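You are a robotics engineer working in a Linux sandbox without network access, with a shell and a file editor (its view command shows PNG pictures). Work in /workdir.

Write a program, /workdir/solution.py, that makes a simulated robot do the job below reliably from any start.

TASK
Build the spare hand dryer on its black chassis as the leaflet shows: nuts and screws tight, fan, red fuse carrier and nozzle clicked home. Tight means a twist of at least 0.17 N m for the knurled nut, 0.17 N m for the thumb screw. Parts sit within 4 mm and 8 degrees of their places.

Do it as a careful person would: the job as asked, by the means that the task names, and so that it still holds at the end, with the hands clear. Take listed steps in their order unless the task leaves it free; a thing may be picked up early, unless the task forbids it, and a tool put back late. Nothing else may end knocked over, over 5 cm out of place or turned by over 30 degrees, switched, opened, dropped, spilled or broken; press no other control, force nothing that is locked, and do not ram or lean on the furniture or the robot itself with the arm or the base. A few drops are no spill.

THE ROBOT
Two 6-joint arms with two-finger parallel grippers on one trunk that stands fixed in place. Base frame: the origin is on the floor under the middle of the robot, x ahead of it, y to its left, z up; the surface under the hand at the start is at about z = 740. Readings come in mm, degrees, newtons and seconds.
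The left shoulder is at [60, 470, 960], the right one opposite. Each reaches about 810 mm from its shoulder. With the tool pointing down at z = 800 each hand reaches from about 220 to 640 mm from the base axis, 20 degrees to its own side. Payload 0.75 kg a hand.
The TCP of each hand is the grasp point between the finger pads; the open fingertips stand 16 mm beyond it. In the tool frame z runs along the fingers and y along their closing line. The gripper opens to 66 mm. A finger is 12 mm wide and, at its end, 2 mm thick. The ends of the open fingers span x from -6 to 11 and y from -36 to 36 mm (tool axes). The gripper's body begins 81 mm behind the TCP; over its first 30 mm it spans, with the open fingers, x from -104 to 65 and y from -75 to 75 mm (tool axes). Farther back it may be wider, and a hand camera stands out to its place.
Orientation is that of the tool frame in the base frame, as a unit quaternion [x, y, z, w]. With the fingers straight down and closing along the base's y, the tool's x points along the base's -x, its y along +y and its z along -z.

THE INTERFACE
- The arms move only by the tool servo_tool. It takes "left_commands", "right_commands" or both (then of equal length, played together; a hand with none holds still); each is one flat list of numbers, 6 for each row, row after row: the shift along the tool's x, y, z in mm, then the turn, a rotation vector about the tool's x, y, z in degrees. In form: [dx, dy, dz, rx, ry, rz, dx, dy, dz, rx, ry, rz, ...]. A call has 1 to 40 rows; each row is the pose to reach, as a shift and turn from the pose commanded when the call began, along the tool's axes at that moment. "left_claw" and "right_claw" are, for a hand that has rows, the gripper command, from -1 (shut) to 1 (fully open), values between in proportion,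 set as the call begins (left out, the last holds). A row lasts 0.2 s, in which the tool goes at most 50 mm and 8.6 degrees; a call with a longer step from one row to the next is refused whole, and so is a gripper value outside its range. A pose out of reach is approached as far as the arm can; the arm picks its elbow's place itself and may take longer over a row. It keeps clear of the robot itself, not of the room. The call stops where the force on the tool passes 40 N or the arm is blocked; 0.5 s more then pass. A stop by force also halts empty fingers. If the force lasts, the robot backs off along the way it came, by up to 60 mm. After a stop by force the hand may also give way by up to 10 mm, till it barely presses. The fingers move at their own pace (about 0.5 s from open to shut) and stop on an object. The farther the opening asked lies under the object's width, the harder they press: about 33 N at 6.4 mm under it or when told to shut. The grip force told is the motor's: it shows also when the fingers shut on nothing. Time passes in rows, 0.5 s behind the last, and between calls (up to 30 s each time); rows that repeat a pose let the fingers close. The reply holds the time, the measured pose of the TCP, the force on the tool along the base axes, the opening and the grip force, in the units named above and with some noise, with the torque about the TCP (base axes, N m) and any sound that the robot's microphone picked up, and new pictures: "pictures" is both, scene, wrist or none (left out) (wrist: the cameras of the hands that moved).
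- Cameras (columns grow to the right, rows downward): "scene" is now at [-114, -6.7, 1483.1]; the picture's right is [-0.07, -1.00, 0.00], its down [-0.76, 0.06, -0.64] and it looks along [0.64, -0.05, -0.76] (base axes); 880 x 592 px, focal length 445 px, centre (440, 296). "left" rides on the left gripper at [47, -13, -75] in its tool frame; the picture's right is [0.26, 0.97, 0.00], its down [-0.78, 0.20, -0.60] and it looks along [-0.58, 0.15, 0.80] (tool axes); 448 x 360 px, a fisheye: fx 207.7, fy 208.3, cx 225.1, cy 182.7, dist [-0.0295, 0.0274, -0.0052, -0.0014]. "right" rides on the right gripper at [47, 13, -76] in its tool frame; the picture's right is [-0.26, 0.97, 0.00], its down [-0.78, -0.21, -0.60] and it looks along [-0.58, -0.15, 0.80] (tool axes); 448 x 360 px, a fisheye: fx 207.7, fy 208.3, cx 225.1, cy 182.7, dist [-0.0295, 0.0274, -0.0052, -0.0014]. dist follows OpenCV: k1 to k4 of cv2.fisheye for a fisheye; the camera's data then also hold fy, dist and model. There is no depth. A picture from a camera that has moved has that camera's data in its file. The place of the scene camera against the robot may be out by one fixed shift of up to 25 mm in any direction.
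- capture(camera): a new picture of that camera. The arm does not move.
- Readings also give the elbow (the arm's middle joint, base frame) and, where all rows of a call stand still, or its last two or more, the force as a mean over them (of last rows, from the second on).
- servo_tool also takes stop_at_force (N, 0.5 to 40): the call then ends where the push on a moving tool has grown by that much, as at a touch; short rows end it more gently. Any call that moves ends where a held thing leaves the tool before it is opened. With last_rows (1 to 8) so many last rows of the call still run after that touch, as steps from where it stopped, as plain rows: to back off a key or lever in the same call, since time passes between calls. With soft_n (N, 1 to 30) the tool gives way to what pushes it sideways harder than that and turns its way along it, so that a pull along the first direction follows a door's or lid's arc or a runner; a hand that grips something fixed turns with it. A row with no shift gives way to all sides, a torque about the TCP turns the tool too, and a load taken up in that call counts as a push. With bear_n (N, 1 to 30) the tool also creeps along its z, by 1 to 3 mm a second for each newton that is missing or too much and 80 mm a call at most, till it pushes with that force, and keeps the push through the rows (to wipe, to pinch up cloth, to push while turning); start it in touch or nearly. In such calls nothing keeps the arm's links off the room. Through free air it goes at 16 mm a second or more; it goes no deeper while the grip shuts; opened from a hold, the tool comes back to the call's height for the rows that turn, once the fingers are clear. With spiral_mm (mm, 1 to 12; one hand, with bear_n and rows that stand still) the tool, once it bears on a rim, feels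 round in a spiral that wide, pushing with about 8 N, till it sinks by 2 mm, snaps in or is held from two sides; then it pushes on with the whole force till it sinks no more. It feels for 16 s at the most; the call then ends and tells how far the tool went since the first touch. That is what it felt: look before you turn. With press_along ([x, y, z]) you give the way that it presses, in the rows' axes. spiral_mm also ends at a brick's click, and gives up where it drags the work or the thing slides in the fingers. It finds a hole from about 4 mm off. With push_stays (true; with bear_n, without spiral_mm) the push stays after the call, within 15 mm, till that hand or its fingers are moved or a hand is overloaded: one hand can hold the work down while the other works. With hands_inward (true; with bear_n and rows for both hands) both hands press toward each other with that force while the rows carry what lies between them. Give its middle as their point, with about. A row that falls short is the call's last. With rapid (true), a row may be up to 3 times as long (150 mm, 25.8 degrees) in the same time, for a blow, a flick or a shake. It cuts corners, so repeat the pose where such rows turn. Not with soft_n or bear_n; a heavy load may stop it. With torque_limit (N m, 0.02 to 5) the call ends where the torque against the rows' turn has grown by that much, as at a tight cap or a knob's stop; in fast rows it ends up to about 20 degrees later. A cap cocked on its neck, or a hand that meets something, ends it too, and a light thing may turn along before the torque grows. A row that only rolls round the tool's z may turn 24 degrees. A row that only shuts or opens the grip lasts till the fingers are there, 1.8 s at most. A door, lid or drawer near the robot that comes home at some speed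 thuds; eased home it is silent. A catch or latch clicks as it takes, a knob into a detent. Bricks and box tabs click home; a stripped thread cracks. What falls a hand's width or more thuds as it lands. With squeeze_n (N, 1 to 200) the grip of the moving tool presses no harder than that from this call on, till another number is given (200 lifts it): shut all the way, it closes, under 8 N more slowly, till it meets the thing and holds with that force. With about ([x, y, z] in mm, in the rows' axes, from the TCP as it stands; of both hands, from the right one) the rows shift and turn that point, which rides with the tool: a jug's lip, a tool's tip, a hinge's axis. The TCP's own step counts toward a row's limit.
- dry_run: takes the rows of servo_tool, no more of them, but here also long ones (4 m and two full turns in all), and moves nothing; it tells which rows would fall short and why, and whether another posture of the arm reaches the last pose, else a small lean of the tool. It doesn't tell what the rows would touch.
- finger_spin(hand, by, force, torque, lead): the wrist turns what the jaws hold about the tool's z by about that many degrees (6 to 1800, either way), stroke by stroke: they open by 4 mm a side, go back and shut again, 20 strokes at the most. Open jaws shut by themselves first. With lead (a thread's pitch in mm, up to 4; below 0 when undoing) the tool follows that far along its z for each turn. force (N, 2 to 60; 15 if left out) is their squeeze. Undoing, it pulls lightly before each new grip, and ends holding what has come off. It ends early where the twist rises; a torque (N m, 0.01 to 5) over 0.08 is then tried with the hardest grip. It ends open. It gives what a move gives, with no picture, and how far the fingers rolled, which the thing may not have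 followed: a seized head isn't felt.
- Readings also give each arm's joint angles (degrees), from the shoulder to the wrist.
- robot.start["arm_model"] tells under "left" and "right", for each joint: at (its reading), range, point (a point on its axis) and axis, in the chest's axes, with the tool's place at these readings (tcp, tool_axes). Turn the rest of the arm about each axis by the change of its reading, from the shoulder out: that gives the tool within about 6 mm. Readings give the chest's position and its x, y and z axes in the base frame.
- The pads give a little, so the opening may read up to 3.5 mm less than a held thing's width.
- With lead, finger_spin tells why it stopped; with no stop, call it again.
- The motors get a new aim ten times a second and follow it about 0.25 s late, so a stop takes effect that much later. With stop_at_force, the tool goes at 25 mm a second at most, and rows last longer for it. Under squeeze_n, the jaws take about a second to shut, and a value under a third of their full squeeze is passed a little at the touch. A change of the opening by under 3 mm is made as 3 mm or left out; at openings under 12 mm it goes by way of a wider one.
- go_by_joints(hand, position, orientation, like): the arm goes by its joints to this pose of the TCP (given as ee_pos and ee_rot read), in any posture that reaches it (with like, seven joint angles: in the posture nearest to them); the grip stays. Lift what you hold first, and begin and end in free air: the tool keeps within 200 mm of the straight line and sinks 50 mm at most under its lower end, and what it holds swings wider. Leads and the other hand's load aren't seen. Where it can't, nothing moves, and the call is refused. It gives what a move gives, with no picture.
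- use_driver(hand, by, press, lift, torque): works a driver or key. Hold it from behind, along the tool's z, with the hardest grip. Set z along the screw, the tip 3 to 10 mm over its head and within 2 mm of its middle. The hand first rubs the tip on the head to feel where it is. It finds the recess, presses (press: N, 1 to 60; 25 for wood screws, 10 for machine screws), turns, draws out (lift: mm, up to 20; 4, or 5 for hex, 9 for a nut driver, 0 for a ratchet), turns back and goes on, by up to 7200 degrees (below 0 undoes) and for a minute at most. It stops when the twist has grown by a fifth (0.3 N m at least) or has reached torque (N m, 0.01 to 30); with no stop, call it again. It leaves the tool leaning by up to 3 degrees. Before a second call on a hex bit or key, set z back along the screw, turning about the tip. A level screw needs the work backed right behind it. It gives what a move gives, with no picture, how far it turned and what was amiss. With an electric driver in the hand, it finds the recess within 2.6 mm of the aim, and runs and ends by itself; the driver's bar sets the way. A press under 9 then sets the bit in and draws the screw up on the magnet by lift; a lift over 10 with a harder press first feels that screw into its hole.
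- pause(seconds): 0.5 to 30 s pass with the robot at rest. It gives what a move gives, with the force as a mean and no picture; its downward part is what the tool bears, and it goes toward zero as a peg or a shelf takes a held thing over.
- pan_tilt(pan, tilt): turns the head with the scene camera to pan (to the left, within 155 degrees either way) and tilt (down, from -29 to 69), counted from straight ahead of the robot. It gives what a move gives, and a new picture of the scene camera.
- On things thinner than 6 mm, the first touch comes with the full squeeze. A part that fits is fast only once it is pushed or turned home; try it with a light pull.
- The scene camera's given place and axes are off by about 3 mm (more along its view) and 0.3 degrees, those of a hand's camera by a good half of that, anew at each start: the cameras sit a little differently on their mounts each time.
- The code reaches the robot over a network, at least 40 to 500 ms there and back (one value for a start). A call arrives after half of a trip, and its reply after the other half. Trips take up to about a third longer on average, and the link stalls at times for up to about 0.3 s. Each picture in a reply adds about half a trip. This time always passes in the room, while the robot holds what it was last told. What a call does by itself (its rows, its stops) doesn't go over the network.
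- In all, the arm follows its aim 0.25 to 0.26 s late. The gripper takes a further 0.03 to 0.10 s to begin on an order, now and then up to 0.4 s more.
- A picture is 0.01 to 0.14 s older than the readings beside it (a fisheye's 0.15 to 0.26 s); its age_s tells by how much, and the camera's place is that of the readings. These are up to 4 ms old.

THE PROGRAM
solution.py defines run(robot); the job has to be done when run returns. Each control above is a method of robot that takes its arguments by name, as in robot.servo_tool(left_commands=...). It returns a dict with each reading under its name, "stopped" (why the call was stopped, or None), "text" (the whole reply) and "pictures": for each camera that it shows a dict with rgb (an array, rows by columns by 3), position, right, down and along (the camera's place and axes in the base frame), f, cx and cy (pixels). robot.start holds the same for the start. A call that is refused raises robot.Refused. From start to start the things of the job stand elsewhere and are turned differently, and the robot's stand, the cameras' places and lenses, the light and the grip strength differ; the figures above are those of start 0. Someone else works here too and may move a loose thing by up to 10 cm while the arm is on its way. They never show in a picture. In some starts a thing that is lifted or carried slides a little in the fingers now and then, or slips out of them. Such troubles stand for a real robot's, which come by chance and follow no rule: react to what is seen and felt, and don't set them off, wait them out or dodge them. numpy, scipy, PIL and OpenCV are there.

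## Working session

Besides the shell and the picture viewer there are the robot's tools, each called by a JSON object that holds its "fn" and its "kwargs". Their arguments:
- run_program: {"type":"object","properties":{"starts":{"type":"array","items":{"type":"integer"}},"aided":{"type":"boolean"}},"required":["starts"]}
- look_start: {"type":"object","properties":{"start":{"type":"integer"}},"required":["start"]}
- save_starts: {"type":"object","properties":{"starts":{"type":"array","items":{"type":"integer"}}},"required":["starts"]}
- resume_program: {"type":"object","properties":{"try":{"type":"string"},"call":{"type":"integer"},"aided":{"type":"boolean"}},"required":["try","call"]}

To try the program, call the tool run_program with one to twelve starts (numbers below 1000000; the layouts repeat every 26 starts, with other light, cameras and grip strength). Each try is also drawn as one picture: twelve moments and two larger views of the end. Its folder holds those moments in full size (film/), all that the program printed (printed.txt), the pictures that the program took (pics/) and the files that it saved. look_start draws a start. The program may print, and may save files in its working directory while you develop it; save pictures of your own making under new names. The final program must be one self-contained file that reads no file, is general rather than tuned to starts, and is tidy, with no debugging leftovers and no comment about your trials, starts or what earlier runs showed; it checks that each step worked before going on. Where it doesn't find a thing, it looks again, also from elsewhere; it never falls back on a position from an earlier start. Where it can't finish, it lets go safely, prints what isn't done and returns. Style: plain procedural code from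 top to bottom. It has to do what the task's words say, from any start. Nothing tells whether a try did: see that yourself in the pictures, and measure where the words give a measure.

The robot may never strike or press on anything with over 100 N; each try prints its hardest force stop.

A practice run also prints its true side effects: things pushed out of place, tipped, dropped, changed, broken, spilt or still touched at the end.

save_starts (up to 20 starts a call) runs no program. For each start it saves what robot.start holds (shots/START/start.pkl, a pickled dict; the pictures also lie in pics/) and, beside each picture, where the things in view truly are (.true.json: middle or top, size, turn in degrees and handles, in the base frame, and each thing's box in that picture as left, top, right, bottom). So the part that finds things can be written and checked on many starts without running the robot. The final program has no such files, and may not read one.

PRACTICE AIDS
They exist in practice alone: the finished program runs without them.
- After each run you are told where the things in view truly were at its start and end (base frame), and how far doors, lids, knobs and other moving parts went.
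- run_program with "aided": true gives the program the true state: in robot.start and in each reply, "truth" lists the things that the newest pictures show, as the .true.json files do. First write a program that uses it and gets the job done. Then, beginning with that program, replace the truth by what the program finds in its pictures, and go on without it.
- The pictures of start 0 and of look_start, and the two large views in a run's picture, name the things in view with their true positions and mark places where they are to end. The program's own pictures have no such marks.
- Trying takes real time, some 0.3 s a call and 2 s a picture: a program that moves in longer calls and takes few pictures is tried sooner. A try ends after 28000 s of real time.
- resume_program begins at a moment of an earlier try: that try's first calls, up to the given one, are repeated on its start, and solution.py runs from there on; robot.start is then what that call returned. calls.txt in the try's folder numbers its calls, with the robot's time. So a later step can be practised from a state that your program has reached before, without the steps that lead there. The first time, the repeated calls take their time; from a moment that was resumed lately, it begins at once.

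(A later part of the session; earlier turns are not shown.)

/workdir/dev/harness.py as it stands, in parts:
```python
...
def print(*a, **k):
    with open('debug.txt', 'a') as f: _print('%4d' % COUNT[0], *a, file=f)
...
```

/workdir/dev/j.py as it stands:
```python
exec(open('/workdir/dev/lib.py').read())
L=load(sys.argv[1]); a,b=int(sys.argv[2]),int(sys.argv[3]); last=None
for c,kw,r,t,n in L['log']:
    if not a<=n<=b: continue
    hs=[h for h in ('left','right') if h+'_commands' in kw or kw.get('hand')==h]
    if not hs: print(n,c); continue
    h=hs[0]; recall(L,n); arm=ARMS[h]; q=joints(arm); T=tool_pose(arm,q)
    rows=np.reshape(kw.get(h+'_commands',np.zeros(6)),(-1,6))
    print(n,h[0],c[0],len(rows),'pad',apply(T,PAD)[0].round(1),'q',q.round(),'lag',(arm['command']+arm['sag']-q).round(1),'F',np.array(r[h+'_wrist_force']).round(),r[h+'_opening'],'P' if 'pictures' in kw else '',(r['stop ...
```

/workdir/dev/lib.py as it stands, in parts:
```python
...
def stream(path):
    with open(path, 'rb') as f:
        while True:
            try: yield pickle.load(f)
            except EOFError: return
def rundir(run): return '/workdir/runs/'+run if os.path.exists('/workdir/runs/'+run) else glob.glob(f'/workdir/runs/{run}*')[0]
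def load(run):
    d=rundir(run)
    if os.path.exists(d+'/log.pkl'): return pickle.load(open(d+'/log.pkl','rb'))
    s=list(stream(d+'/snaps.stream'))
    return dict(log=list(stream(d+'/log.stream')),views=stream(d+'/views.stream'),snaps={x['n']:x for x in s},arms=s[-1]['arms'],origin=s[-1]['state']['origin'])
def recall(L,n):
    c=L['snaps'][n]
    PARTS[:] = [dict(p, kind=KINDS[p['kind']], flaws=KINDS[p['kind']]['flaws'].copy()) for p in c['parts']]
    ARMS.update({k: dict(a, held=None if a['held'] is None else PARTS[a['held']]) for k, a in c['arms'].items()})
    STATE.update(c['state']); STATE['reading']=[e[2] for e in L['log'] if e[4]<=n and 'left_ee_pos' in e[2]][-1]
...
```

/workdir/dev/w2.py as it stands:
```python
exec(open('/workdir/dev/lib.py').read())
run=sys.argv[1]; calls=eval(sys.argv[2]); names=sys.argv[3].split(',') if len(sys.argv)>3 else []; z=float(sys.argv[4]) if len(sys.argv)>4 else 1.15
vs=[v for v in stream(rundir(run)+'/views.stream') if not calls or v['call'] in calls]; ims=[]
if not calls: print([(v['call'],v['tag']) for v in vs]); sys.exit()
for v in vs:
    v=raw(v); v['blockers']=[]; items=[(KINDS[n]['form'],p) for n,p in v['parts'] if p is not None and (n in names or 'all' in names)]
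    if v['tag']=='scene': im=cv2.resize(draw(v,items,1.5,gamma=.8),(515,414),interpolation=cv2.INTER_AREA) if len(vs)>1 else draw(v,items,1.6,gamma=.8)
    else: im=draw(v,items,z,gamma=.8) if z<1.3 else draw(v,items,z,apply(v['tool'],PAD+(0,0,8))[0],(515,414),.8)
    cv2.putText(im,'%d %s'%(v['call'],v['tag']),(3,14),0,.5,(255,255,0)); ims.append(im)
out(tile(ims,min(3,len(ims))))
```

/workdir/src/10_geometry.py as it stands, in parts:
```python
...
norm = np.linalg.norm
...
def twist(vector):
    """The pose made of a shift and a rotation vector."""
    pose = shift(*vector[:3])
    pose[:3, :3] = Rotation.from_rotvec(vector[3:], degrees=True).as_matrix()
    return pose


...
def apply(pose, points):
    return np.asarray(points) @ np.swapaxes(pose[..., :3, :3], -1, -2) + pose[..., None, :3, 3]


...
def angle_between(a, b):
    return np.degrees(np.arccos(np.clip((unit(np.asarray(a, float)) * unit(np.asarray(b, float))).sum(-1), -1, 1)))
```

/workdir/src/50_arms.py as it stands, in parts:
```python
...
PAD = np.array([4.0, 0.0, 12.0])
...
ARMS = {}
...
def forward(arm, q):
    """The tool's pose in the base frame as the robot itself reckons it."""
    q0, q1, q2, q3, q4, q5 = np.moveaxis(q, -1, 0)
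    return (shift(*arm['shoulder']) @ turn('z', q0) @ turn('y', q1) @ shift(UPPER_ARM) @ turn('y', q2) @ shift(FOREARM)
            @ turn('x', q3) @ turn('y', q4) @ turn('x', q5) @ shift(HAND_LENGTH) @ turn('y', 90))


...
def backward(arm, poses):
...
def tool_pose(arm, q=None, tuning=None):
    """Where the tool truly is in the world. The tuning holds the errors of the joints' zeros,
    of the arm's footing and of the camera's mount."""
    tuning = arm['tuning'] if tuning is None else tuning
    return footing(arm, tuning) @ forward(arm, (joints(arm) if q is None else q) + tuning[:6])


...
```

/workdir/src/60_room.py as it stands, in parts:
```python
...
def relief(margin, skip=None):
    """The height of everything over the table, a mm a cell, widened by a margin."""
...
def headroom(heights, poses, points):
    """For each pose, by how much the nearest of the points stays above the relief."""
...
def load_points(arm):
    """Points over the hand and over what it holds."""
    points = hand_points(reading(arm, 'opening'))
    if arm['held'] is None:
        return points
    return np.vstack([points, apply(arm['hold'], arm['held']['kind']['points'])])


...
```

```bash
cd /workdir; grep -v '^ *[0-9]* *\(   \(hold\|sight\|land\|at\|seen\|lowered\|press\)\|HEARD\)' runs/038_start34/printed.txt | cut -c1-190 | sed -n 1,140p
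```

```text
  44 @ calibrated clock 132 real 91 cpu 4 rss 143
  75   inspect capacitor [-155.  416.    4.] 2 1.97 0.03
  77   inspect capacitor [-155.  416.    4.] 3 1.96 0.53
  81   inspect knurled nut [ 76. 406.   2.] 2 0.97 0.31
  85   inspect air filter [-69. 365.  27.] 2 1.65 0.4
  89   inspect motor mount [-214.  320.    1.] 2 0.91 0.45
  93   inspect sensor board [ -4. 312.  26.] 2 1.08 2.04
  97   inspect knurled nut [-109.  293.    7.] 2 0.96 0.84
 101   inspect fan wheel [105. 278.   9.] 2 1.7 0.97
 105   inspect motor [-70. 180.  24.] 2 0.75 0.23
 109   inspect fuse carrier [  6. 172.   7.] 2 1.71 0.56
 113   inspect heater cassette [-172.  110.   27.] 2 1.16 0.21
 120   inspect motor mount [-192.  -89.    6.] 2 1.15 0.58
 124   inspect thumb screw [  -7. -116.   11.] 2 1.46 0.67
 128   inspect screw holder [-161. -185.    7.] 2 1.89 2.7
 132   inspect thumb screw [-161. -213.   14.] 2 1.23 0.32
 136   inspect nozzle [-155. -283.   13.] 2 0.99 2.3
 140   inspect cover [  12. -283.   53.] 2 1.13 1.65
 140 @ stock clock 397 real 586 cpu 68 rss 252
 142   plan 18 right True 20.0
 164    seat [ 0.56  0.19  0.35  2.47 -0.33 -0.05] 0.76 0.6 2.5
 164 @ motor mount clock 445 real 640 cpu 70 rss 252
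 164 Done: motor mount.
 166   plan 166 left False 0.0
 188   plan 9 right True 10.0
 216    seat [-0.15  0.59 -0.4  -0.46 -0.42 -0.05] 0.93 0.8 0.6
 216 @ motor mount clock 543 real 753 cpu 75 rss 252
 216 Done: motor mount.
 218   plan 18 right True 20.0
 244    seat [ 0.61 -1.13 -0.63 -0.21 -0.26 -0.17] 0.76 1.3 0.4
 244 @ motor clock 596 real 816 cpu 78 rss 252
 244 Done: motor.
 246   plan 108 right True 40.0
 270    seat [-0.78  1.39  6.98  0.18  1.3   0.12] 0.86 1.6 1.3
 270 @ knurled nut clock 652 real 898 cpu 83 rss 252
 270 Done: knurled nut.
 272   plan 145 left False 50.0
 275 Trouble: the knurled nut is not where it was.
 277   watch sensor board 0.76
 277   watch knurled nut 0.62
 281   inspect sensor board [ -4. 311.  27.] 2 0.01 0.43
 283   inspect sensor board [ -4. 311.  27.] 3 -0.05 0.19
 287   inspect knurled nut [ 78. 405.   2.] 2 -0.31 0.13
 289   inspect knurled nut [ 78. 405.   2.] 3 -0.39 0.14
 293   inspect sensor board [-26. 280.   6.] 2 0.57 0.83
 324   inspect knurled nut [ 77. 432.   3.] 2 1.0 0.37
 324   plan 140 left False 40.0
 347   plan 0 right True 0.0
 371    seat [ 0.25  0.25  5.5  -0.24  0.22 -0.03] 1.28 0.4 0.3
 371 @ knurled nut clock 868 real 1172 cpu 99 rss 261
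 371 Done: knurled nut.
 373   plan 166 left False 30.0
 376 Trouble: the fan wheel is not where it was.
 378   watch fan wheel 0.88
 382   inspect fan wheel [105. 277.   9.] 2 0.25 0.09
 384   inspect fan wheel [105. 277.   9.] 3 -0.15 0.06
 392   inspect fan wheel [-177. -157.   41.] 2 0.01 0.05
 395   inspect fan wheel [-177. -157.   41.] 3 -0.28 0.08
 401   inspect fan wheel [-166. -164.   25.] 2 -0.31 0.05
 404   inspect fan wheel [-166. -164.   25.] 3 -0.24 0.19
 409   inspect fan wheel [-183. -154.   40.] 2 -0.06 0.02
 412   inspect fan wheel [-183. -154.   40.] 3 -0.09 0.05
 417   inspect fan wheel [117. 472.  19.] 2 -0.37 0.06
 419   inspect fan wheel [117. 472.  19.] 3 -1.52 0.01
 449   inspect fan wheel [ 87. 298.   9.] 2 1.68 0.9
 449   plan 159 left False 20.0
 475   plan 11 right True 10.0
 505    seat [-0.08  0.42  0.88 -0.23  0.54  0.08] 1.73 0.5 0.6
 518 @ fan wheel clock 1177 real 1579 cpu 117 rss 261
 518 Done: fan wheel.
 520   plan 139 left False 0.0
 541   plan 9 right True 10.0
 572    seat [ 0.11  1.24 -0.63  0.24 -0.07  0.12] 1.78 1.3 0.3
 572 @ air filter clock 1280 real 1711 cpu 127 rss 261
 572 Done: air filter.
 574   plan 1 right True 0.0
 598    seat [ 0.39 -1.06 -0.6  -0.65 -0.1  -0.11] 1.7 1.0 0.7
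 598 @ heater cassette clock 1327 real 1770 cpu 129 rss 261
 598 Done: heater cassette.
 600   plan 279 left False 30.0
 612 Trouble: the fuse carrier is not in the fingers.
 614   watch fuse carrier 0.96
 618   inspect fuse carrier [  5. 175.  14.] 2 1.2 0.28
 618   plan 272 left False 30.0
 644   plan 103 right True 40.0
 672    seat [0.23 0.93 7.17 1.01 0.24 0.36] 1.47 0.8 1.1
 685 @ fuse carrier clock 1513 real 2095 cpu 149 rss 261
 685 Done: fuse carrier.
 687   plan 157 left False 50.0
 712   plan 9 right True 10.0
 740    seat [ 0.69 -0.57 -1.01 -0.71 -1.13  0.22] 1.4 1.1 1.3
 740 @ capacitor clock 1620 real 2227 cpu 157 rss 261
 740 Done: capacitor.
 742   plan 257 left False 4.0
 754 Trouble: the sensor board is not in the fingers.
 755 STOPPED stopped in row 4 (left hand): the held thing left the tool; the commanded pose is now the measured one
 755 Trouble: the left arm was stopped in row 4 (left hand): the held thing left the tool; the commanded pose is now the measured one.
 758   watch sensor board 0.7
 762   inspect sensor board [-20. 282.  27.] 2 1.26 1.6
 762   plan 256 left False 4.0
 784   plan 136 right True 40.0
 807    seat [ 1.62  0.32  0.47 -0.44  0.1   0.16] 1.08 1.8 0.5
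 807 @ sensor board clock 1754 real 2426 cpu 167 rss 261
 807 Done: sensor board.
 809   plan 0 right True 0.0
 821 STOPPED stopped in row 3 (right hand): the force on the tool passed its limit at 45 N (the readings are from after the stop); the commanded pose is now the measured one
 821 Trouble: the right arm was stopped in row 3 (right hand): the force on the tool passed its limit at 45 N (the readings are from after the stop); the commanded pose is now the measured o
 830   watch cover 0.36
 834   inspect cover [  13. -288.   56.] 2 0.79 1.65
 834   plan 0 right True 0.0
 859    seat [-0.79  0.36  0.28  0.02  0.53  0.24] 0.96 0.5 0.6
 859 @ cover clock 1860 real 2604 cpu 171 rss 261
 859 Done: cover.
 861   watch thumb screw 0.79
 865   inspect thumb screw [  -7. -116.   11.] 2 0.88 0.45
 865   plan 31 right True 30.0
 880    thread 0.0 -0.2 -8.2
 883 @ thumb screw clock 1909 real 2687 cpu 172 rss 261
 883 Done: thumb screw.
 885   plan 1 right True 1.0
 901    thread -0.1 -0.2 -16.5
 904 @ thumb screw clock 1947 real 2755 cpu 173 rss 261
 904 Done: thumb screw.
 906   plan 1 right True 1.0
 931    seat [ 0.18 -0.15  6.09  0.63 -1.05  0.6 ] 0.71 0.7 1.4
 946 @ nozzle clock 2022 real 2949 cpu 175 rss 261
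 946 Done: nozzle.
 947 @ end clock 2028 real 2953 cpu 175 rss 261
```

```bash
cd /workdir; cat > dev/mv.py <<'EOF'
exec(open('/workdir/dev/lib.py').read())
# print when things truly moved (from truth entries in replies)
for run in sys.argv[1:]:
    last={}; print('==',run)
    L=load(run)
    for c,kw,r,t,n in L['log']:
        tr=r.get('truth') or []
        for x in tr:
            key=x['name']; p=np.array(x['centre'],float)
            lst=last.setdefault(key,[])
            same=[y for y in tr if y['name']==key]
            d=[norm(p-q[0]) for q in lst]
            limit=2 if any(k in key for k in ('nut','mount','thumb')) else 1
            if d and min(d)<3: lst[int(np.argmin(d))][1]=n; continue
            if len(lst)<limit: lst.append([p,n]); continue
            cand=[i for i in range(len(lst)) if all(norm(np.array(y['centre'])-lst[i][0])>=3 for y in same)] or list(range(len(lst)))
            i=min(cand,key=lambda i:d[i])
            held=[a['held'] is not None and L['snaps'][m]['parts'][a['held']]['kind'] in key for m in range(max(lst[i][1]-1,0),n+1) if m in L['snaps'] for a in L['snaps'][m]['arms'].values()]
            if not any(held): print('  %d..%d'%(lst[i][1],n),key,lst[i][0],'->',p,'%.0f mm'%d[i],'tilt',x.get('tilt'))
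            lst[i]=[p,n]
EOF
python3 dev/mv.py 038_start34 038_start27 038_start30 038_start45 038_start71 038_start97 038_start84 038_start60; python3 dev/j.py 038_start34 270 277
```

```text
== 038_start34
  272..273 sensor board [514. 142. 776.] -> [495. 113. 755.] 41 mm tilt 94
  273..274 knurled nut [594. 235. 751.] -> [596. 261. 751.] 26 mm tilt 90
  374..375 fan wheel [623. 108. 758.] -> [637. 132. 778.] 34 mm tilt 68
  376..377 fan wheel [637. 132. 778.] -> [ 308.  541. 1059.] 595 mm tilt 64
  378..379 fan wheel [ 308.  541. 1059.] -> [504.  42. 880.] 565 mm tilt 47
  380..381 fan wheel [504.  42. 880.] -> [628. 137. 831.] 164 mm tilt 67
  382..383 fan wheel [628. 137. 831.] -> [604. 128. 758.] 77 mm tilt 0
  450..451 fan wheel [604. 128. 758.] -> [612. 123. 758.] 9 mm tilt 0
  523..524 air filter [450. 194. 777.] -> [451. 199. 777.] 5 mm tilt 0
  603..604 fuse carrier [524.   1. 756.] -> [537.   8. 757.] 15 mm tilt 90
  604..605 fuse carrier [537.   8. 757.] -> [539.  14. 756.] 6 mm tilt 90
  611..612 fuse carrier [539.  14. 756.] -> [540.  10. 756.] 4 mm tilt 90
  680..681 fuse carrier [ 452. -110.  776.] -> [ 452. -110.  773.] 3 mm tilt 1
  681..682 fuse carrier [ 452. -110.  773.] -> [ 452. -111.  770.] 3 mm tilt 3
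  744..745 sensor board [495. 113. 755.] -> [496. 112. 758.] 3 mm tilt 98
  745..746 sensor board [496. 112. 758.] -> [505. 122. 755.] 14 mm tilt 94
  748..749 sensor board [505. 122. 755.] -> [506. 121. 758.] 3 mm tilt 98
  749..750 sensor board [506. 121. 758.] -> [507. 120. 761.] 3 mm tilt 98
  751..752 sensor board [507. 120. 761.] -> [509. 119. 764.] 4 mm tilt 98
  752..753 sensor board [509. 119. 764.] -> [506. 120. 758.] 7 mm tilt 98
  753..754 sensor board [506. 120. 758.] -> [510. 118. 761.] 5 mm tilt 98
  754..755 sensor board [510. 118. 761.] -> [513. 121. 755.] 7 mm tilt 94
  818..819 sensor board [ 444. -169.  783.] -> [ 457. -172.  787.] 14 mm tilt 31
  818..819 air filter [ 491. -236.  783.] -> [ 492. -241.  782.] 5 mm tilt 11
  820..821 sensor board [ 457. -172.  787.] -> [ 460. -172.  787.] 3 mm tilt 37
  821..822 air filter [ 492. -241.  782.] -> [ 493. -235.  781.] 6 mm tilt 0
  940..941 nozzle [ 485. -169.  865.] -> [ 485. -169.  861.] 4 mm tilt 3
  942..943 nozzle [ 485. -169.  861.] -> [ 485. -169.  858.] 3 mm tilt 2
== 038_start27
  140..141 dryer cover [ 489. -404.  802.] -> [ 517. -398.  802.] 29 mm tilt 0
  299..300 fan wheel [365. 122. 758.] -> [364.  67. 758.] 55 mm tilt 0
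  513..514 fuse carrier [402. -60. 776.] -> [403. -59. 773.] 3 mm tilt 7
  515..516 fuse carrier [403. -59. 773.] -> [402. -60. 769.] 4 mm tilt 1
  521..522 capacitor [286.  99. 775.] -> [280. 105. 777.] 9 mm tilt 18
  522..523 capacitor [280. 105. 777.] -> [286.  99. 775.] 9 mm tilt 0
  720..721 dryer cover [ 470. -120.  807.] -> [ 471. -117.  807.] 3 mm tilt 1
  722..723 motor mount [ 516. -178.  773.] -> [ 518. -177.  771.] 3 mm tilt 0
  730..731 motor [ 515. -121.  802.] -> [ 517. -118.  802.] 4 mm tilt 0
  798..799 nozzle [ 434. -118.  863.] -> [ 433. -119.  857.] 6 mm tilt 1
  801..802 dryer cover [ 471. -117.  807.] -> [ 469. -119.  806.] 3 mm tilt 0
== 038_start30
  335..336 motor [566.  31. 804.] -> [568.  30. 802.] 3 mm tilt 1
  448..449 fuse carrier [452.  90. 777.] -> [453.  90. 774.] 3 mm tilt 1
  450..451 fuse carrier [453.  90. 774.] -> [452.  90. 770.] 4 mm tilt 2
== 038_start45
  263..266 dryer chassis [570.  30. 795.] -> [567.  32. 795.] 4 mm tilt 0
  374..375 dryer chassis [567.  32. 795.] -> [564.  35. 795.] 4 mm tilt 0
== 038_start71
  106..107 motor mount [407.  68. 755.] -> [414.  47. 755.] 22 mm tilt 1
  107..108 motor mount [414.  47. 755.] -> [423.  16. 755.] 32 mm tilt 0
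  398..399 dryer chassis [570.  30. 795.] -> [567.  33. 795.] 4 mm tilt 0
== 038_start97
== 038_start84
  97..98 knurled nut [483.  26. 756.] -> [506. 115. 756.] 92 mm tilt 0
  155..156 dryer cover [ 473. -406.  802.] -> [ 482. -409.  802.] 9 mm tilt 0
  173..174 dryer cover [ 482. -409.  802.] -> [ 530. -422.  802.] 50 mm tilt 0
== 038_start60
270 r s 2 pad [19.8 73.4 71.3] q [ 47. -27.  47. -35.  61. 105.] lag [ 0.3  0.8  0.2 -0.1  0.1 -0.2] F [-2. -2.  3.] 37.4 P 
271 r s 18 pad [-203.2 -335.   299.1] q [ -8. -98.  99.  -0.  88.  -0.] lag [-0.3 -0.8  0.2  0.1  0.1 -0.2] F [8. 0. 2.] 37.4  
272 capture
273 l s 16 pad [ 12.6 306.9  25. ] q [-22. -26.  61. -49.  55. -75.] lag [-0.3  0.8 -0.2 -0.1 -0.1 -0.2] F [-11.   6.   5.] 36.7  
274 l s 14 pad [ 71.9 420.3   9.4] q [-10. -24.  58. -42.  57. -76.] lag [ 0.3  0.8 -0.2 -0.1 -0.1  0.2] F [-10.   1.   4.] 36.7  
275 l s 2 pad [ 71.9 420.4   9.2] q [-10. -24.  58. -42.  57. -76.] lag [ 0.3  0.8 -0.2 -0.1 -0.1  0.2] F [-10.   0.   4.] 36.7 P 
276 l s 21 pad [-203.4  741.6  325. ] q [ 19. -96.  92.   6.  92.  -1.] lag [ 0.3 -0.8  0.2  0.1  0.1  0.2] F [6. 1. 4.] 36.7  
277 capture
```

```bash
cd /workdir; python3 dev/j.py 038_start34 808 830; sed -n '/^ 809/,/^ 834/p' runs/038_start34/printed.txt | cut -c1-200; python3 dev/w2.py 038_start34 "[812,818,820]" cover,chassis
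```

```text
808 r s 34 pad [-205.2 -334.   295.1] q [ -8. -98. 100.  -1.  88.   0.] lag [-0.3 -0.8  0.2  0.1  0.1  0.2] F [ 7. -0.  3.] 65.8  
809 capture
810 r s 18 pad [ -26.8 -288.7  115.3] q [  3. -54.  80.  -3.  69. -97.] lag [ 0.3  0.8 -0.2 -0.1 -0.1 -0.2] F [-6. -1.  1.] 58.8  
811 r s 2 pad [ -26.7 -288.6  115.3] q [  3. -54.  80.  -3.  69. -97.] lag [ 0.3  0.8 -0.2 -0.1 -0.1 -0.2] F [-7. -0.  1.] 58.8 P 
812 r s 4 pad [ -22.4 -288.1  120. ] q [  3. -54.  80.  -3.  68. -97.] lag [ 0.4 -0.7  0.4 -0.2 -0.2 -0.1] F [ 7. -0. -4.] 58.8  
813 r s 6 pad [ -21.3 -288.1  101.6] q [  3. -53.  81.  -3.  65. -97.] lag [ 0.3  0.8  0.4 -0.  -0.2  0.2] F [1. 0. 2.] 58.8  
814 r s 4 pad [ -22.5 -287.7   99.1] q [  3. -53.  81.  -3.  65. -97.] lag [-0.3  1.   0.2  0.  -0.1  0.1] F [1. 0. 4.] 58.8  
815 r s 1 pad [ -23.1 -287.9   98.7] q [  3. -53.  81.  -3.  65. -97.] lag [-0.3  1.   0.2  0.  -0.1  0.1] F [-1.  1.  5.] 45.2  
816 r s 5 pad [ -27.1 -288.9  113.1] q [  3. -54.  80.  -3.  68. -97.] lag [ 0.4 -0.9 -0.6 -0.1  0.2  0.5] F [  1.  -0. -10.] 45.2  
817 r s 2 pad [ -26.9 -288.8  113.5] q [  3. -54.  80.  -3.  68. -97.] lag [ 0.4 -0.9 -0.5 -0.1  0.1  0.5] F [  2.  -1. -10.] 45.2 P 
818 r s 19 pad [-33.5  -3.9 202.5] q [ 35. -40.  39.  -3.  95. -57.] lag [ 0.3  0.8 -0.2  0.1  0.1  0.2] F [-15. -14.  -6.] 44.4  
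819 r s 11 pad [-41.9  11.9 163. ] q [ 37. -42.  50.  -2.  83. -56.] lag [ 0.3  0.8  0.2 -0.4 -0.1 -0.2] F [-7. -1. 35.] 44.0  
820 r s 2 pad [-41.8  12.  162.9] q [ 37. -42.  50.  -2.  83. -56.] lag [ 0.3  0.8  0.2 -0.4 -0.1 -0.2] F [-8. -1. 34.] 44.0 P 
821 r s 5 pad [-42.8  13.8 161.8] q [ 37. -42.  50.  -2.  82. -56.] lag [0. 0. 0. 0. 0. 0.] F [-2. -2. -3.] 44.0  stopped in row 3 (right hand): the force on the tool passed its limit 
822 r s 22 pad [ -34.7 -291.6  116.3] q [  3. -56.  83.  -2.  67. -98.] lag [-0.3  0.8  0.2 -0.1 -0.1 -0.2] F [ 1. -0.  1.] 43.8  
823 r s 5 pad [ -23.5 -286.7  108. ] q [  3. -53.  80.  -3.  67. -97.] lag [ 0.2  0.7  0.2 -0.2 -0.1  0.1] F [ 3. -1.  2.] 43.8  
824 r s 5 pad [ -22.7 -292.7  101.4] q [  3. -53.  81.  -3.  65. -97.] lag [ 0.2  1.2  0.1  0.2 -0.1 -0.1] F [-3. -1.  5.] 43.8  
825 r s 4 pad [ -22.7 -292.7  101.2] q [  3. -53.  81.  -3.  65. -97.] lag [ 0.2  0.8  0.1  0.1 -0.1 -0.1] F [-4. -1.  2.] 43.8  
826 r s 1 pad [ -22.5 -291.9  101.2] q [  3. -53.  81.  -3.  65. -97.] lag [ 0.2  0.8  0.1 -0.1  0.  -0.1] F [ 0. -1.  2.] 58.8  
827 r s 6 pad [ -21.1 -291.8  128.1] q [  3. -55.  79.  -3.  69. -97.] lag [ 0.1 -0.8 -0.1 -0.1  0.  -0.2] F [ 1. -1. -7.] 58.8  
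828 r s 22 pad [-197.8 -333.7  305.3] q [ -8. -97.  97.   0.  89.   0.] lag [-0.3 -0.8  0.2  0.1  0.1  0.2] F [ 7. -2.  3.] 58.8  
829 r g 1 pad [-203.5 -333.3  288. ] q [ -8. -97. 100.   0.  87.   0.] lag [ 0.2  0.9  0.7 -0.2 -0.1 -0.2] F [ 0. -1.  4.] 58.8  
830 capture
 809   plan 0 right True 0.0
 811    seen [ 0.39 -0.02  0.1  -0.19 -0.08  0.24] 0.99
 814    at [ 0.69  0.3   1.2   0.16 -0.24  0.16]
 817    hold [-0.14  0.06 -0.26  0.13 -0.   -0.19] 1.03 45.2 [ 0.1  0.  -0.9 -0.1  0.2 -0.4] 1.01
 820    hold [ 0.08  0.    0.01 -0.03 -0.34  0.03] -0.93 44.0 [  1.1  -0.1   4.   -2.7 -18.5  -0.3] -0.66
 821 STOPPED stopped in row 3 (right hand): the force on the tool passed its limit at 45 N (the readings are from after the stop); the commanded pose is now the measured one
 821 Trouble: the right arm was stopped in row 3 (right hand): the force on the tool passed its limit at 45 N (the readings are from after the stop); the commanded pose is now the measured one.
 830   watch cover 0.36
 834   inspect cover [  13. -288.   56.] 2 0.79 1.65
```

View /workdir/pics/m.png

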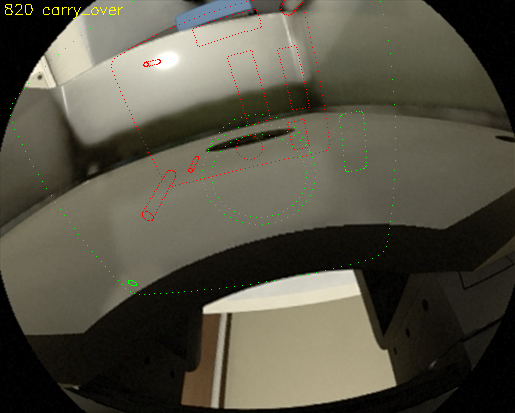

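```bash
cd /workdir; cat > dev/t.py <<'EOF'
exec(open('/workdir/dev/lib.py').read())
run,name,a,b=sys.argv[1],sys.argv[2],int(sys.argv[3]),int(sys.argv[4])
for c,kw,r,t,n in stream(rundir(run)+'/log.stream'):
    if a<=n<=b:
        print(n,[(x['centre'],x.get('turn'),x.get('tilt')) for x in r.get('truth') or [] if name in x['name']])
EOF
python3 dev/t.py 038_start34 cover 809 826; python3 - <<'EOF'
exec(open('/workdir/dev/lib.py').read())
for c,kw,r,t,n in stream('runs/038_start34/log.stream'):
    if n==818: print(r['truth'][:3]); print(r['text'][:1500])
EOF
```

```text
809 [([533.0, -453.0, 802.0], None, 0)]
810 [([533.0, -453.0, 802.0], None, 0)]
811 [([533.0, -453.0, 802.0], None, 0)]
812 [([533.0, -453.0, 802.0], None, 0)]
813 [([533.0, -453.0, 802.0], None, 0)]
814 [([533.0, -453.0, 802.0], None, 0)]
815 [([533.0, -453.0, 803.0], None, 0)]
816 [([529.0, -454.0, 817.0], None, 1)]
817 [([529.0, -454.0, 817.0], None, 1)]
818 [([519.0, -214.0, 926.0], None, 49)]
819 [([511.0, -209.0, 912.0], None, 75)]
820 [([511.0, -209.0, 912.0], None, 75)]
821 [([511.0, -209.0, 912.0], None, 76)]
822 [([523.0, -473.0, 818.0], None, 4)]
823 [([534.0, -468.0, 810.0], None, 4)]
824 [([534.0, -471.0, 803.0], None, 0)]
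825 [([534.0, -471.0, 803.0], None, 0)]
826 [([534.0, -471.0, 802.0], None, 0)]
[{'name': 'motor', 'centre': [566.0, -169.0, 802.0], 'size': [140.0, 44.0, 50.0], 'yaw': -90.0, 'tilt': 0, 'foot_top_z': [777.0, 827.0]}, {'name': 'dryer cover', 'centre': [519.0, -214.0, 926.0], 'size': [179.0, 209.0, 107.0], 'yaw': -106.0, 'tilt': 49, 'foot_top_z': [812.0, 1040.0]}, {'name': 'heater cassette', 'centre': [488.0, -170.0, 781.0], 'size': [70.0, 20.0, 56.0], 'yaw': 90.0, 'tilt': 0, 'foot_top_z': [753.0, 809.0]}]Traceback (most recent call last):
  File "<stdin>", line 3, in <module>
KeyError: 'text'
```

```bash
cd /workdir; cat > dev/pa.py <<'EOF'
exec(open('/workdir/dev/lib.py').read())
L=load(sys.argv[1]); n=int(sys.argv[2])
recall(L,n-1)
c,kw,r,t,_=[e for e in L['log'] if e[4]==n][0]
h=[h for h in ('left','right') if h+'_commands' in kw][0]; arm=ARMS[h]
rows=np.reshape(kw[h+'_commands'],(-1,6)); T=forward(arm,arm['command'])@np.array([twist(x) for x in rows])
q=backward(arm,T)+arm['sag']; W=tool_pose(arm,q); pts=load_points(arm)
print('sag',arm['sag'],'after',L['snaps'][n]['arms'][h]['sag'],L['snaps'][n+1]['arms'][h]['sag'])
h0=headroom(relief(1,arm['held']),W,pts); h12=headroom(relief(12,arm['held']),W,pts)
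for i in range(len(q)): print(i,apply(W[i],PAD)[0].round(),q[i].round(1),angle_between(W[i][:3,2],(0,0,-1)).round(1),h0[i].round(),h12[i].round())
EOF
python3 dev/pa.py 038_start34 818
```

```text
sag [ 0.23  1.51  0.61 -0.19  0.17  0.36] after [-0.34  2.3   0.1  -0.09  0.65  0.1 ] [ 0.86 -1.08 -1.18 -0.09  2.75  1.18]
0 [ -25. -287.  122.] [  3.5 -54.9  80.1  -3.   68.1 -97. ] 0.1 23.0 23.0
1 [ -25. -287.  124.] [  3.5 -55.   80.   -3.   68.4 -97. ] 0.1 24.0 24.0
2 [ -25. -287.  125.] [  3.5 -55.1  79.9  -3.   68.5 -97. ] 0.1 25.0 25.0
3 [ -25. -287.  125.] [  3.5 -55.1  79.9  -3.   68.5 -97. ] 0.1 25.0 25.0
4 [ -18. -286.  137.] [  3.5 -56.   78.9  -3.   68.5 -97. ] 1.9 35.0 35.0
5 [  -6. -280.  157.] [  4.2 -57.1  76.6  -2.9  69.1 -96.2] 4.8 -30.0 -31.0
6 [  -1. -254.  149.] [  7.2 -54.   73.   -2.8  71.5 -92.4] 2.8 -43.0 -43.0
7 [   4. -228.  155.] [ 10.2 -52.5  69.5  -2.8  73.9 -88.7] 2.4 -39.0 -39.0
8 [   7. -202.  160.] [ 13.2 -51.1  66.   -2.7  76.3 -85.1] 2.1 -34.0 -35.0
9 [   8. -175.  166.] [ 16.1 -49.6  62.6  -2.7  78.7 -81.4] 1.7 -30.0 -30.0
10 [   7. -149.  171.] [ 19.1 -48.2  59.1  -2.7  81.1 -77.8] 1.4 -26.0 -26.0
11 [   4. -123.  176.] [ 22.  -46.8  55.7  -2.7  83.4 -74.3] 1.1 -21.0 -21.0
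12 [ -1. -96. 181.] [ 24.9 -45.4  52.3  -2.7  85.8 -70.7] 0.7 0.0 -17.0
13 [ -8. -71. 186.] [ 27.7 -44.   48.9  -2.7  88.1 -67.2] 0.4 5.0 -5.0
14 [-16. -45. 191.] [ 30.6 -42.6  45.6  -2.6  90.4 -63.6] 0.2 9.0 0.0
15 [-26. -21. 196.] [ 33.4 -41.3  42.2  -2.6  92.7 -60.1] 0.4 4.0 4.0
16 [-34.  -5. 199.] [ 35.3 -40.4  40.   -2.6  94.2 -57.8] 0.6 16.0 6.0
17 [-38.   3. 201.] [ 36.3 -39.9  38.9  -2.6  95.  -56.6] 0.7 18.0 7.0
18 [-38.   3. 201.] [ 36.3 -39.9  38.9  -2.6  95.  -56.6] 0.7 18.0 7.0
```

```bash
cd /workdir; for s in 30 97 45 71; do echo == $s; sed -n '/@ stock/,$p' runs/038_start$s/printed.txt | grep -v '^ *[0-9]* *\(   \(hold\|sight\|land\|at\|seen\|lowered\|press\)\|HEARD\|Done\)'  | cut -c1-150 | head -70; done
```

```text
== 30
 141 @ stock clock 446 real 632 cpu 73 rss 256
 143   plan 34 left True 20.0
 171    seat [-0.06 -0.18 -0.44 -0.34 -1.59 -0.24] 1.03 0.5 1.6
 171 @ motor mount clock 518 real 732 cpu 76 rss 256
 173   plan 83 right True 30.0
 202    seat [ 0.67  0.95 -0.14  1.92 -1.37  0.06] 0.89 0.9 2.4
 202 @ motor mount clock 592 real 836 cpu 80 rss 256
 204   plan 143 left False 10.0
 223   plan 28 left True 30.0
 248    seat [-0.28  0.18  0.55 -0.2  -0.57  0.06] 0.68 0.8 0.6
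 248 @ motor clock 699 real 977 cpu 86 rss 256
 250   plan 35 left True 30.0
 271    seat [ 0.02 -0.2   6.94  0.2   0.28  0.14] 1.05 0.7 0.3
 271 @ knurled nut clock 754 real 1064 cpu 88 rss 256
 273   plan 52 right True 30.0
 298    seat [ 0.06  0.7   6.16  1.7  -0.41 -0.08] 1.27 0.5 1.8
 298 @ knurled nut clock 818 real 1154 cpu 90 rss 256
 300   plan 27 left True 30.0
 328    seat [0.03 0.24 1.4  0.13 0.12 0.16] 1.46 0.2 0.2
 341 @ fan wheel clock 910 real 1290 cpu 92 rss 256
 343   plan 100 left True 40.0
 369    seat [ 0.45 -0.02 -0.86  0.23  0.04 -0.51] 1.46 1.0 0.6
 369 @ air filter clock 978 real 1390 cpu 103 rss 256
 371   watch fuse carrier 0.3
 375   inspect fuse carrier [-90. 219.   8.] 2 1.41 0.33
 375   plan 18 left True 20.0
 398    seat [ 0.22  0.35 -0.46  0.33  0.25 -0.85] 0.96 0.6 0.9
 398 @ heater cassette clock 1048 real 1477 cpu 105 rss 256
 400   plan 170 left False 60.0
 416   plan 0 left True 0.0
 441    seat [ 0.79  0.05  7.43 -1.23 -0.4  -2.58] 1.29 0.9 2.9
 454 @ fuse carrier clock 1176 real 1704 cpu 116 rss 256
 456   plan 87 left True 40.0
 479    seat [ 0.91 -0.89 -0.23 -0.44  0.64 -0.11] 1.38 1.4 0.8
 479 @ capacitor clock 1238 real 1785 cpu 123 rss 256
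 481   plan 8 left True 0.0
 501    seat [ 1.45 -0.91  1.81  0.24 -0.06 -0.13] 0.8 2.5 0.3
 501 @ sensor board clock 1287 real 1868 cpu 125 rss 256
 503   plan 10000 right True 0.0
 503 Trouble: no hand can bring the cover to its place.
 504   watch cover 0.0
 508   inspect cover [  28. -309.   53.] 2 0.71 1.71
 508   plan 10000 right True 0.0
 508 Trouble: no hand can bring the cover to its place.
 510   watch cover 0.0
 514   inspect cover [  29. -308.   53.] 2 0.69 1.72
 514   plan 10000 right True 0.0
 514 Trouble: no hand can bring the cover to its place.
 516   watch cover 0.0
 520   inspect cover [  29. -308.   53.] 2 0.69 1.75
 520   plan 10000 right True 0.0
 520 Trouble: no hand can bring the cover to its place.
 520 FAILED giving up on the cover
 520 ABORTED
 520 @ end clock 1330 real 1901 cpu 128 rss 256
== 97
 131 @ stock clock 392 real 658 cpu 96 rss 253
 133   plan 10000 right True 0.0
 133 Trouble: no hand can bring the cover to its place.
 134   watch cover 0.0
 138   inspect cover [  -7. -227.   53.] 2 0.7 1.59
 138   plan 10000 right True 0.0
 138 Trouble: no hand can bring the cover to its place.
 140   watch cover 0.0
 144   inspect cover [  -7. -227.   53.] 2 0.68 1.69
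 144   plan 10000 right True 0.0
 144 Trouble: no hand can bring the cover to its place.
 146   watch cover 0.0
 150   inspect cover [  -7. -227.   53.] 2 0.72 1.66
 150   plan 10000 right True 0.0
 150 Trouble: no hand can bring the cover to its place.
 150 FAILED giving up on the cover
 150 ABORTED
 150 @ end clock 433 real 694 cpu 99 rss 253
== 45
 129 @ stock clock 389 real 635 cpu 82 rss 251
 131   plan 52 left True 30.0
 156    seat [ 0.12  0.51 -0.44  3.08 -0.   -0.1 ] 0.75 0.5 3.1
 156 @ motor mount clock 450 real 714 cpu 84 rss 251
 158   plan 10000 left True 0.0
 158 Trouble: no hand can bring the motor mount to its place.
 159   watch motor mount 0.0
 163   inspect motor mount [-163.   37.    6.] 2 1.14 0.72
 163   plan 10000 left True 0.0
 163 Trouble: no hand can bring the motor mount to its place.
 165   watch motor mount 0.0
 169   inspect motor mount [-163.   37.    6.] 2 1.14 0.73
 169   plan 10000 left True 0.0
 169 Trouble: no hand can bring the motor mount to its place.
 171   watch motor mount 0.0
 175   inspect motor mount [-163.   37.    6.] 2 1.15 0.73
 175   plan 10000 left True 0.0
 175 Trouble: no hand can bring the motor mount to its place.
 175 FAILED giving up on the motor mount
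 175 @ motor mount clock 506 real 765 cpu 92 rss 251
 177   plan 221 left False 20.0
 197   plan 96 left True 40.0
 233    seat [ 0.59 -0.02 -4.78  5.65 -0.45  0.96] 0.71 5.5 5.7
 235    seat [-0.23 -0.39 -4.16  5.87 -0.24  0.86] 0.68 5.2 5.9
 238    seat [-0.73 -0.37 -4.38  5.67 -0.11  0.56] 0.67 5.4 5.7
 238 Trouble: the motor does not sit in its place.
 240   watch motor 0.69
 245   inspect motor [46. -2. 48.] 2 0.44 0.06
 247   inspect motor [46. -2. 48.] 3 0.47 0.12
 250   inspect motor [46. -2. 48.] 4 0.65 0.55
 250   plan 268 left False 40.0
 272   plan 104 left True 40.0
 295    seat [ 0.42  0.67 -4.7   5.53 -0.49 -0.22] 0.71 5.1 5.6
 298    seat [ 0.33  0.55 -4.86  5.78 -0.21  0.02] 0.62 5.4 5.8
 300    seat [ 0.8   0.44 -4.87  5.9  -0.4  -0.24] 0.58 5.5 5.9
 300 Trouble: the motor does not sit in its place.
 302   watch motor 0.26
 307   inspect motor [44.  1. 48.] 2 0.38 0.06
 309   inspect motor [44.  1. 48.] 3 0.39 0.09
 312   inspect motor [44.  1. 48.] 4 0.55 0.43
 312   plan 126 left True 40.0
 349    seat [ 1.46  0.12 -5.34  6.05 -0.38 -0.37] 0.63 6.2 6.1
 352    seat [ 0.33  0.41 -4.79  6.1  -0.16 -0.43] 0.64 5.4 6.1
 355    seat [ 0.03  0.25 -4.69  6.08 -0.03 -0.52] 0.63 5.4 6.1
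 355 Trouble: the motor does not sit in its place.
 357   watch motor 0.26
 362   inspect motor [41.  4. 48.] 2 0.39 0.1
 364   inspect motor [41.  4. 48.] 3 0.37 0.12
 367   inspect motor [41.  4. 48.] 4 0.56 0.5
 367   plan 133 left True 40.0
 419    seat [ 1.   -0.34 -5.51  5.94 -0.21 -0.24] 0.61 6.4 5.9
 422    seat [-0.13 -0.14 -4.74  5.9   0.04 -0.43] 0.6 5.6 5.9
 425    seat [-0.75 -0.32 -4.68  6.03  0.17 -0.47] 0.58 5.7 6.0
 425 Trouble: the motor does not sit in its place.
 425 FAILED giving up on the motor
 425 ABORTED
 425 @ end clock 1164 real 1668 cpu 130 rss 251
== 71
 169 @ stock clock 458 real 602 cpu 64 rss 321
 171   watch motor mount 1.0
 175   inspect motor mount [-147.  -14.    6.] 2 1.3 0.87
 175   plan 50 left True 30.0
 202    seat [ 0.44 -0.24 -0.71  1.15 -1.17  0.06] 0.79 0.9 1.6
 202 @ motor mount clock 536 real 707 cpu 66 rss 321
 204   plan 10010 left True 10.0
 204 Trouble: no hand can bring the motor mount to its place.
 205   watch motor mount 0.0
 209   inspect motor mount [-147.  -14.    5.] 2 1.36 0.9
 209   plan 10012 left True 10.0
 209 Trouble: no hand can bring the motor mount to its place.
 211   watch motor mount 0.0
 215   inspect motor mount [-147.  -14.    5.] 2 1.34 0.89
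 215   plan 10012 left True 10.0
 215 Trouble: no hand can bring the motor mount to its place.
 217   watch motor mount 0.0
 221   inspect motor mount [-147.  -14.    5.] 2 1.35 0.87
 221   plan 10010 left True 10.0
 221 Trouble: no hand can bring the motor mount to its place.
 221 FAILED giving up on the motor mount
 221 @ motor mount clock 593 real 759 cpu 75 rss 321
 223   plan 222 left False 20.0
 241   plan 96 left True 40.0
 265    seat [-0.48  0.03 -4.78  5.67 -0.58 -0.04] 0.7 5.5 5.7
 268    seat [ 0.11  0.49 -4.85  5.86 -0.26  0.06] 0.71 5.4 5.9
 270    seat [-0.38  0.28 -4.67  5.95 -0.2   0.04] 0.7 5.3 6.0
 270 Trouble: the motor does not sit in its place.
 272   watch motor 0.7
 277   inspect motor [46. -2. 48.] 2 0.44 0.13
 279   inspect motor [46. -2. 48.] 3 0.44 0.01
 282   inspect motor [46. -2. 48.] 4 0.62 0.39
 282   plan 263 left False 40.0
 302   plan 104 left True 40.0
 331    seat [ 0.12  0.16 -4.57  5.67 -0.51 -0.64] 0.71 5.2 5.7
 334    seat [-0.39 -0.03 -4.49  5.69 -0.13 -0.98] 0.63 5.3 5.8
 337    seat [-0.33  0.01 -4.51  5.9  -0.43 -0.87] 0.56 5.3 6.0
 337 Trouble: the motor does not sit in its place.
 339   watch motor 0.13
 344   inspect motor [43. -1. 48.] 2 0.38 0.04
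 346   inspect motor [43. -1. 48.] 3 0.41 0.16
 349   inspect motor [43. -1. 48.] 4 0.56 0.48
 349   plan 132 left True 40.0
 373    seat [ 0.45 -0.06 -5.05  5.99 -0.45  0.34] 0.55 5.8 6.0
 376    seat [-0.32  0.06 -4.99  5.98 -0.4   0.4 ] 0.6 5.7 6.0
 379    seat [-0.31 -0.19 -4.77  6.09 -0.28  0.51] 0.6 5.7 6.1
 379 Trouble: the motor does not sit in its place.
 381   watch motor 0.0
 386   inspect motor [43. -0. 48.] 2 0.43 0.09
 388   inspect motor [43. -0. 48.] 3 0.45 0.14
 391   inspect motor [43. -0. 48.] 4 0.6 0.5
 391   plan 145 left True 40.0
 414    seat [ 0.42 -0.21 -4.8   5.85 -0.53 -0.96] 0.56 5.6 6.0
 417    seat [ 0.08 -0.3  -4.56  5.88 -0.51 -0.92] 0.6 5.5 6.0
 420    seat [-0.36 -0.63 -4.7   5.79 -0.29 -0.86] 0.61 5.8 5.9
 420 Trouble: the motor does not sit in its place.
 420 FAILED giving up on the motor
 420 ABORTED
 420 @ end clock 1104 real 1377 cpu 115 rss 321
```

```bash
cd /workdir; ls dev; cat dev/p1.py; ls shots | head -40; ls shots/19 shots/19/pics; python3 -c "
import json;d=json.load(open('shots/19/pics/000_scene.true.json'));print(json.dumps(d)[:3000])"
```

```text
a.py
an1.py
an10.py
an11.py
an2.py
an3.py
an3b.py
an4.py
an5.py
an6.py
an7.py
an8.py
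an9.py
b1.py
b2.py
base.py
body.pkl
build.sh
ch.pkl
col.pkl
col.py
common.py
edge0.py
fing.py
harness.py
j.py
lib.py
m1.py
m2.py
mk.py
mk2.py
mk3.py
mk4.py
mk5.py
mv.py
p1.py
p2.py
pa.py
recal.py
sg.py
show.py
show2.py
sub.py
t.py
t1.py
t2.py
t3.py
t4.py
t5.py
t6.py
t7.py
true.pkl
tw.py
v.py
vis0.py
w.py
w2.py
x1.py
x2.py
x3.py
x4.py
x5.py
x6.py
x7.py
x8.py
x9.py
y1.py
y2.py
y3.py
exec(open('/workdir/dev/lib.py').read())
restore_ck('019_start0_133')
F=5
SE=[('motor mount',shift(46,58,DECK)),('motor mount',shift(46,-58,DECK)),('motor',shift(46,0,DECK+12)@turn('z',90)),
('knurled nut',shift(46,58,43)),('knurled nut',shift(46,-58,43)),('fan wheel',shift(46,0,63)),('air filter',shift(-28.2,-66,F)),('heater cassette',shift(-32.2,0,F)@turn('z',90)),
('fuse carrier',shift(-68.2,60,F)@turn('z',90)),('capacitor',shift(-14.2,62,F)),('sensor board',shift(-76.2,0,F)@turn('z',90)),('cover',shift(z=3)),
('thumb screw',shift(86,69,94)),('thumb screw',shift(-86,-69,94)),('nozzle',shift(-36,0,100)@turn('z',90))]
for n,seat in SE:
    t=time.time()
    part=min([p for p in named(n) if not p['home']],key=lambda p:plan(p,seat)[0])
    for k in range(5):
        t=time.time()
        c,arm,g,a,b,done=plan(part,seat); K=part['kind']
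        tl=lambda p:int(angle_between((p@K['grips'][g])[:3,2],(0,0,-1)))
        print(n,round(c),arm['name'],'w',K['widths'][g],'from',middle_of(K,a).round(),'tilt',tl(a),'to',middle_of(K,b).round(),'up',b[:3,2].round(1),'tilt',tl(b),done,'%.1fs'%(time.time()-t))
        part['pose']=b
        if done or c>NEVER: break
    part['home']=True; part['pose']=seat
0
1
10
11
12
13
14
15
16
17
18
19
2
20
21
22
23
24
25
26
27
3
4
5
52
6
7
8
9
shots/19:
pics
start.pkl

shots/19/pics:
000_left.json
000_left.png
000_left.true.json
000_right.json
000_right.png
000_right.true.json
000_scene.json
000_scene.png
000_scene.true.json
{"time_s": 0.0, "things": [{"name": "motor", "centre": [673.0, 311.0, 774.0], "size": [140.0, 44.0, 50.0], "yaw": 168.0, "tilt": 0, "foot_top_z": [749.0, 799.0], "box": [335, 213, 365, 250]}, {"name": "dryer cover", "centre": [562.0, -198.0, 802.0], "size": [179.0, 209.0, 107.0], "yaw": -8.0, "tilt": 0, "foot_top_z": [749.0, 856.0], "box": [499, 218, 601, 310]}, {"name": "heater cassette", "centre": [556.0, 409.0, 777.0], "size": [70.0, 20.0, 56.0], "yaw": -165.0, "tilt": 0, "foot_top_z": [749.0, 805.0], "box": [301, 255, 306, 271]}, {"name": "sensor board", "centre": [700.0, 206.0, 776.0], "size": [60.0, 14.0, 55.0], "yaw": -73.0, "tilt": 0, "foot_top_z": [749.0, 804.0], "box": [378, 209, 402, 230]}, {"name": "air filter", "centre": [544.0, 348.0, 777.0], "size": [16.0, 58.0, 56.0], "yaw": 55.0, "tilt": 0, "foot_top_z": [749.0, 805.0], "box": [308, 242, 335, 274]}, {"name": "capacitor", "centre": [448.0, 240.0, 775.0], "size": [24.0, 24.0, 52.0], "yaw": 106.0, "tilt": 0, "foot_top_z": [749.0, 801.0], "box": [350, 281, 364, 303]}, {"name": "motor mount", "centre": [539.0, 249.0, 755.0], "size": [20.0, 20.0, 12.0], "yaw": -82.0, "tilt": 0, "foot_top_z": [749.0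, 761.0], "box": [359, 264, 367, 273]}, {"name": "motor mount", "centre": [407.0, 68.0, 755.0], "size": [20.0, 20.0, 12.0], "yaw": 170.0, "tilt": 0, "foot_top_z": [749.0, 761.0], "box": [426, 312, 435, 322]}, {"name": "fan wheel", "centre": [632.0, 194.0, 758.0], "size": [56.0, 56.0, 19.0], "yaw": -35.0, "tilt": 0, "foot_top_z": [749.0, 768.0], "box": [380, 232, 402, 252]}, {"name": "fuse carrier", "centre": [403.0, -88.0, 756.0], "size": [28.0, 14.0, 28.0], "yaw": 107.0, "tilt": 90, "foot_top_z": [749.0, 763.0], "box": [493, 316, 509, 331]}, {"name": "nozzle", "centre": [410.0, -275.0, 762.0], "size": [54.0, 54.0, 26.0], "yaw": -90.0, "tilt": 0, "foot_top_z": [749.0, 775.0], "box": [574, 312, 602, 339]}, {"name": "knurled nut", "centre": [384.0, 244.0, 756.0], "size": [23.0, 23.0, 14.0], "yaw": 135.0, "tilt": 0, "foot_top_z": [749.0, 763.0], "box": [345, 314, 357, 325]}, {"name": "thumb screw", "centre": [357.0, 197.0, 751.0], "size": [24.0, 24.0, 23.0], "yaw": -58.0, "tilt": 0, "foot_top_z": [740.0, 763.0], "box": [363, 325, 376, 337]}, {"name": "knurled nut", "centre": [412.0, 396.0, 756.0], "size": [23.0, 23.0, 14.0], "yaw": -38.0, "tilt": 0, "foot_top_z": [749.0, 763.0], "box": [282, 299, 294, 311]}, {"name": "thumb screw", "centre": [410.0, -183.0, 764.0], "size": [24.0, 24.0, 23.0], "yaw": 90.0, "tilt": 0, "foot_top_z": [753.0, 776.0], "box": [540, 314, 552, 326]}, {"name": "grey work board", "centre": [535.0, 30.0, 751.0], "size": [780.0, 340.0, 23.0], "yaw": -90.0, "tilt": 0, "foot_top_z": [740.0, 763.0], "box": [273, 222, 628, 350]}]}
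```

```bash
cd /workdir; python3 - <<'EOF'
import pickle,numpy as np
s=pickle.load(open('shots/19/start.pkl','rb'))
print(s['arm_model']['right'])
EOF
cat dev/p2.py; grep -n "Reach\|range" runs/*/printed.txt | head -5
```

```text
{'at': [56.14, 36.14, 0.0, 50.16, 0.12, 95.14, 55.55], 'range': [[-175.0, 175.0], [-104.0, 70.0], [0.0, 0.0], [2.0, 178.0], [-175.0, 175.0], [-105.0, 126.0], [-175.0, 175.0]], 'point': [[60.0, -470.0, -48.1], [60.0, -470.0, 0.0], [60.0, -470.0, 0.0], [185.4, -283.1, 207.1], [296.6, -117.4, 220.0], [352.2, -34.5, 226.5], [350.5, -36.6, 121.8]], 'axis': [[0.0, 0.0, 1.0], [-0.8304, 0.5571, 0.0], [0.0, 0.0, 0.0], [-0.8304, 0.5571, 0.0], [0.556, 0.8287, 0.0644], [-0.8305, 0.557, 0.0021], [-0.0158, -0.0198, -0.9997]], 'slides': [False, False, False, False, False, False, False], 'tcp': [349.1, -38.5, 26.8], 'tool_axes': [[-0.9998, -0.0096, 0.0152], [-0.0099, 0.9998, -0.0196], [-0.015, -0.0197, -0.9997]]}
exec(open('/workdir/dev/lib.py').read())
S=pickle.load(open('/workdir/runs/034_start0/snaps.pkl','rb'))[582]
PARTS[:] = [dict(p, kind=KINDS[p['kind']]) for p in S['parts']]; ARMS.update(S['arms']); STATE.update(S['state'])
for a in ARMS.values(): a['tuning']=a['tuning']*0
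pos={}
for s in range(26):
    for f in glob.glob(f'/workdir/shots/{s}/pics/*scene.true.json'):
        T=json.load(open(f)); T=T['things'] if isinstance(T,dict) else T
        for t in T:
            if t['name']=='grey work board': pos.setdefault((t['centre'][0]+35,t['centre'][1]),[]).append(s)
allp=list(PARTS)
for c in sorted(pos):
    STATE['origin']=shift(*c,749); o=[]
    for k in (3,4,12,13):
        st=STEPS[k]; PARTS[:]=[p for p in allp if p['home'] and p['kind']['name'] in (('chassis','motor','motor mount') if k<5 else ('chassis','cover'))]
        part=dict(kind=KINDS[st['name']],pose=seat_of(st))
        try:
            arm,g=best_stroke(part,7.5 if k<5 else 16.5,23); o.append('%s %d° tilt %d'%(arm['name'][0],5*len(g)-5,angle_between(g[0][:3,2],(0,0,-1)).round()))
        except Trouble: o.append('none')
    print(c,pos[c],o)
```

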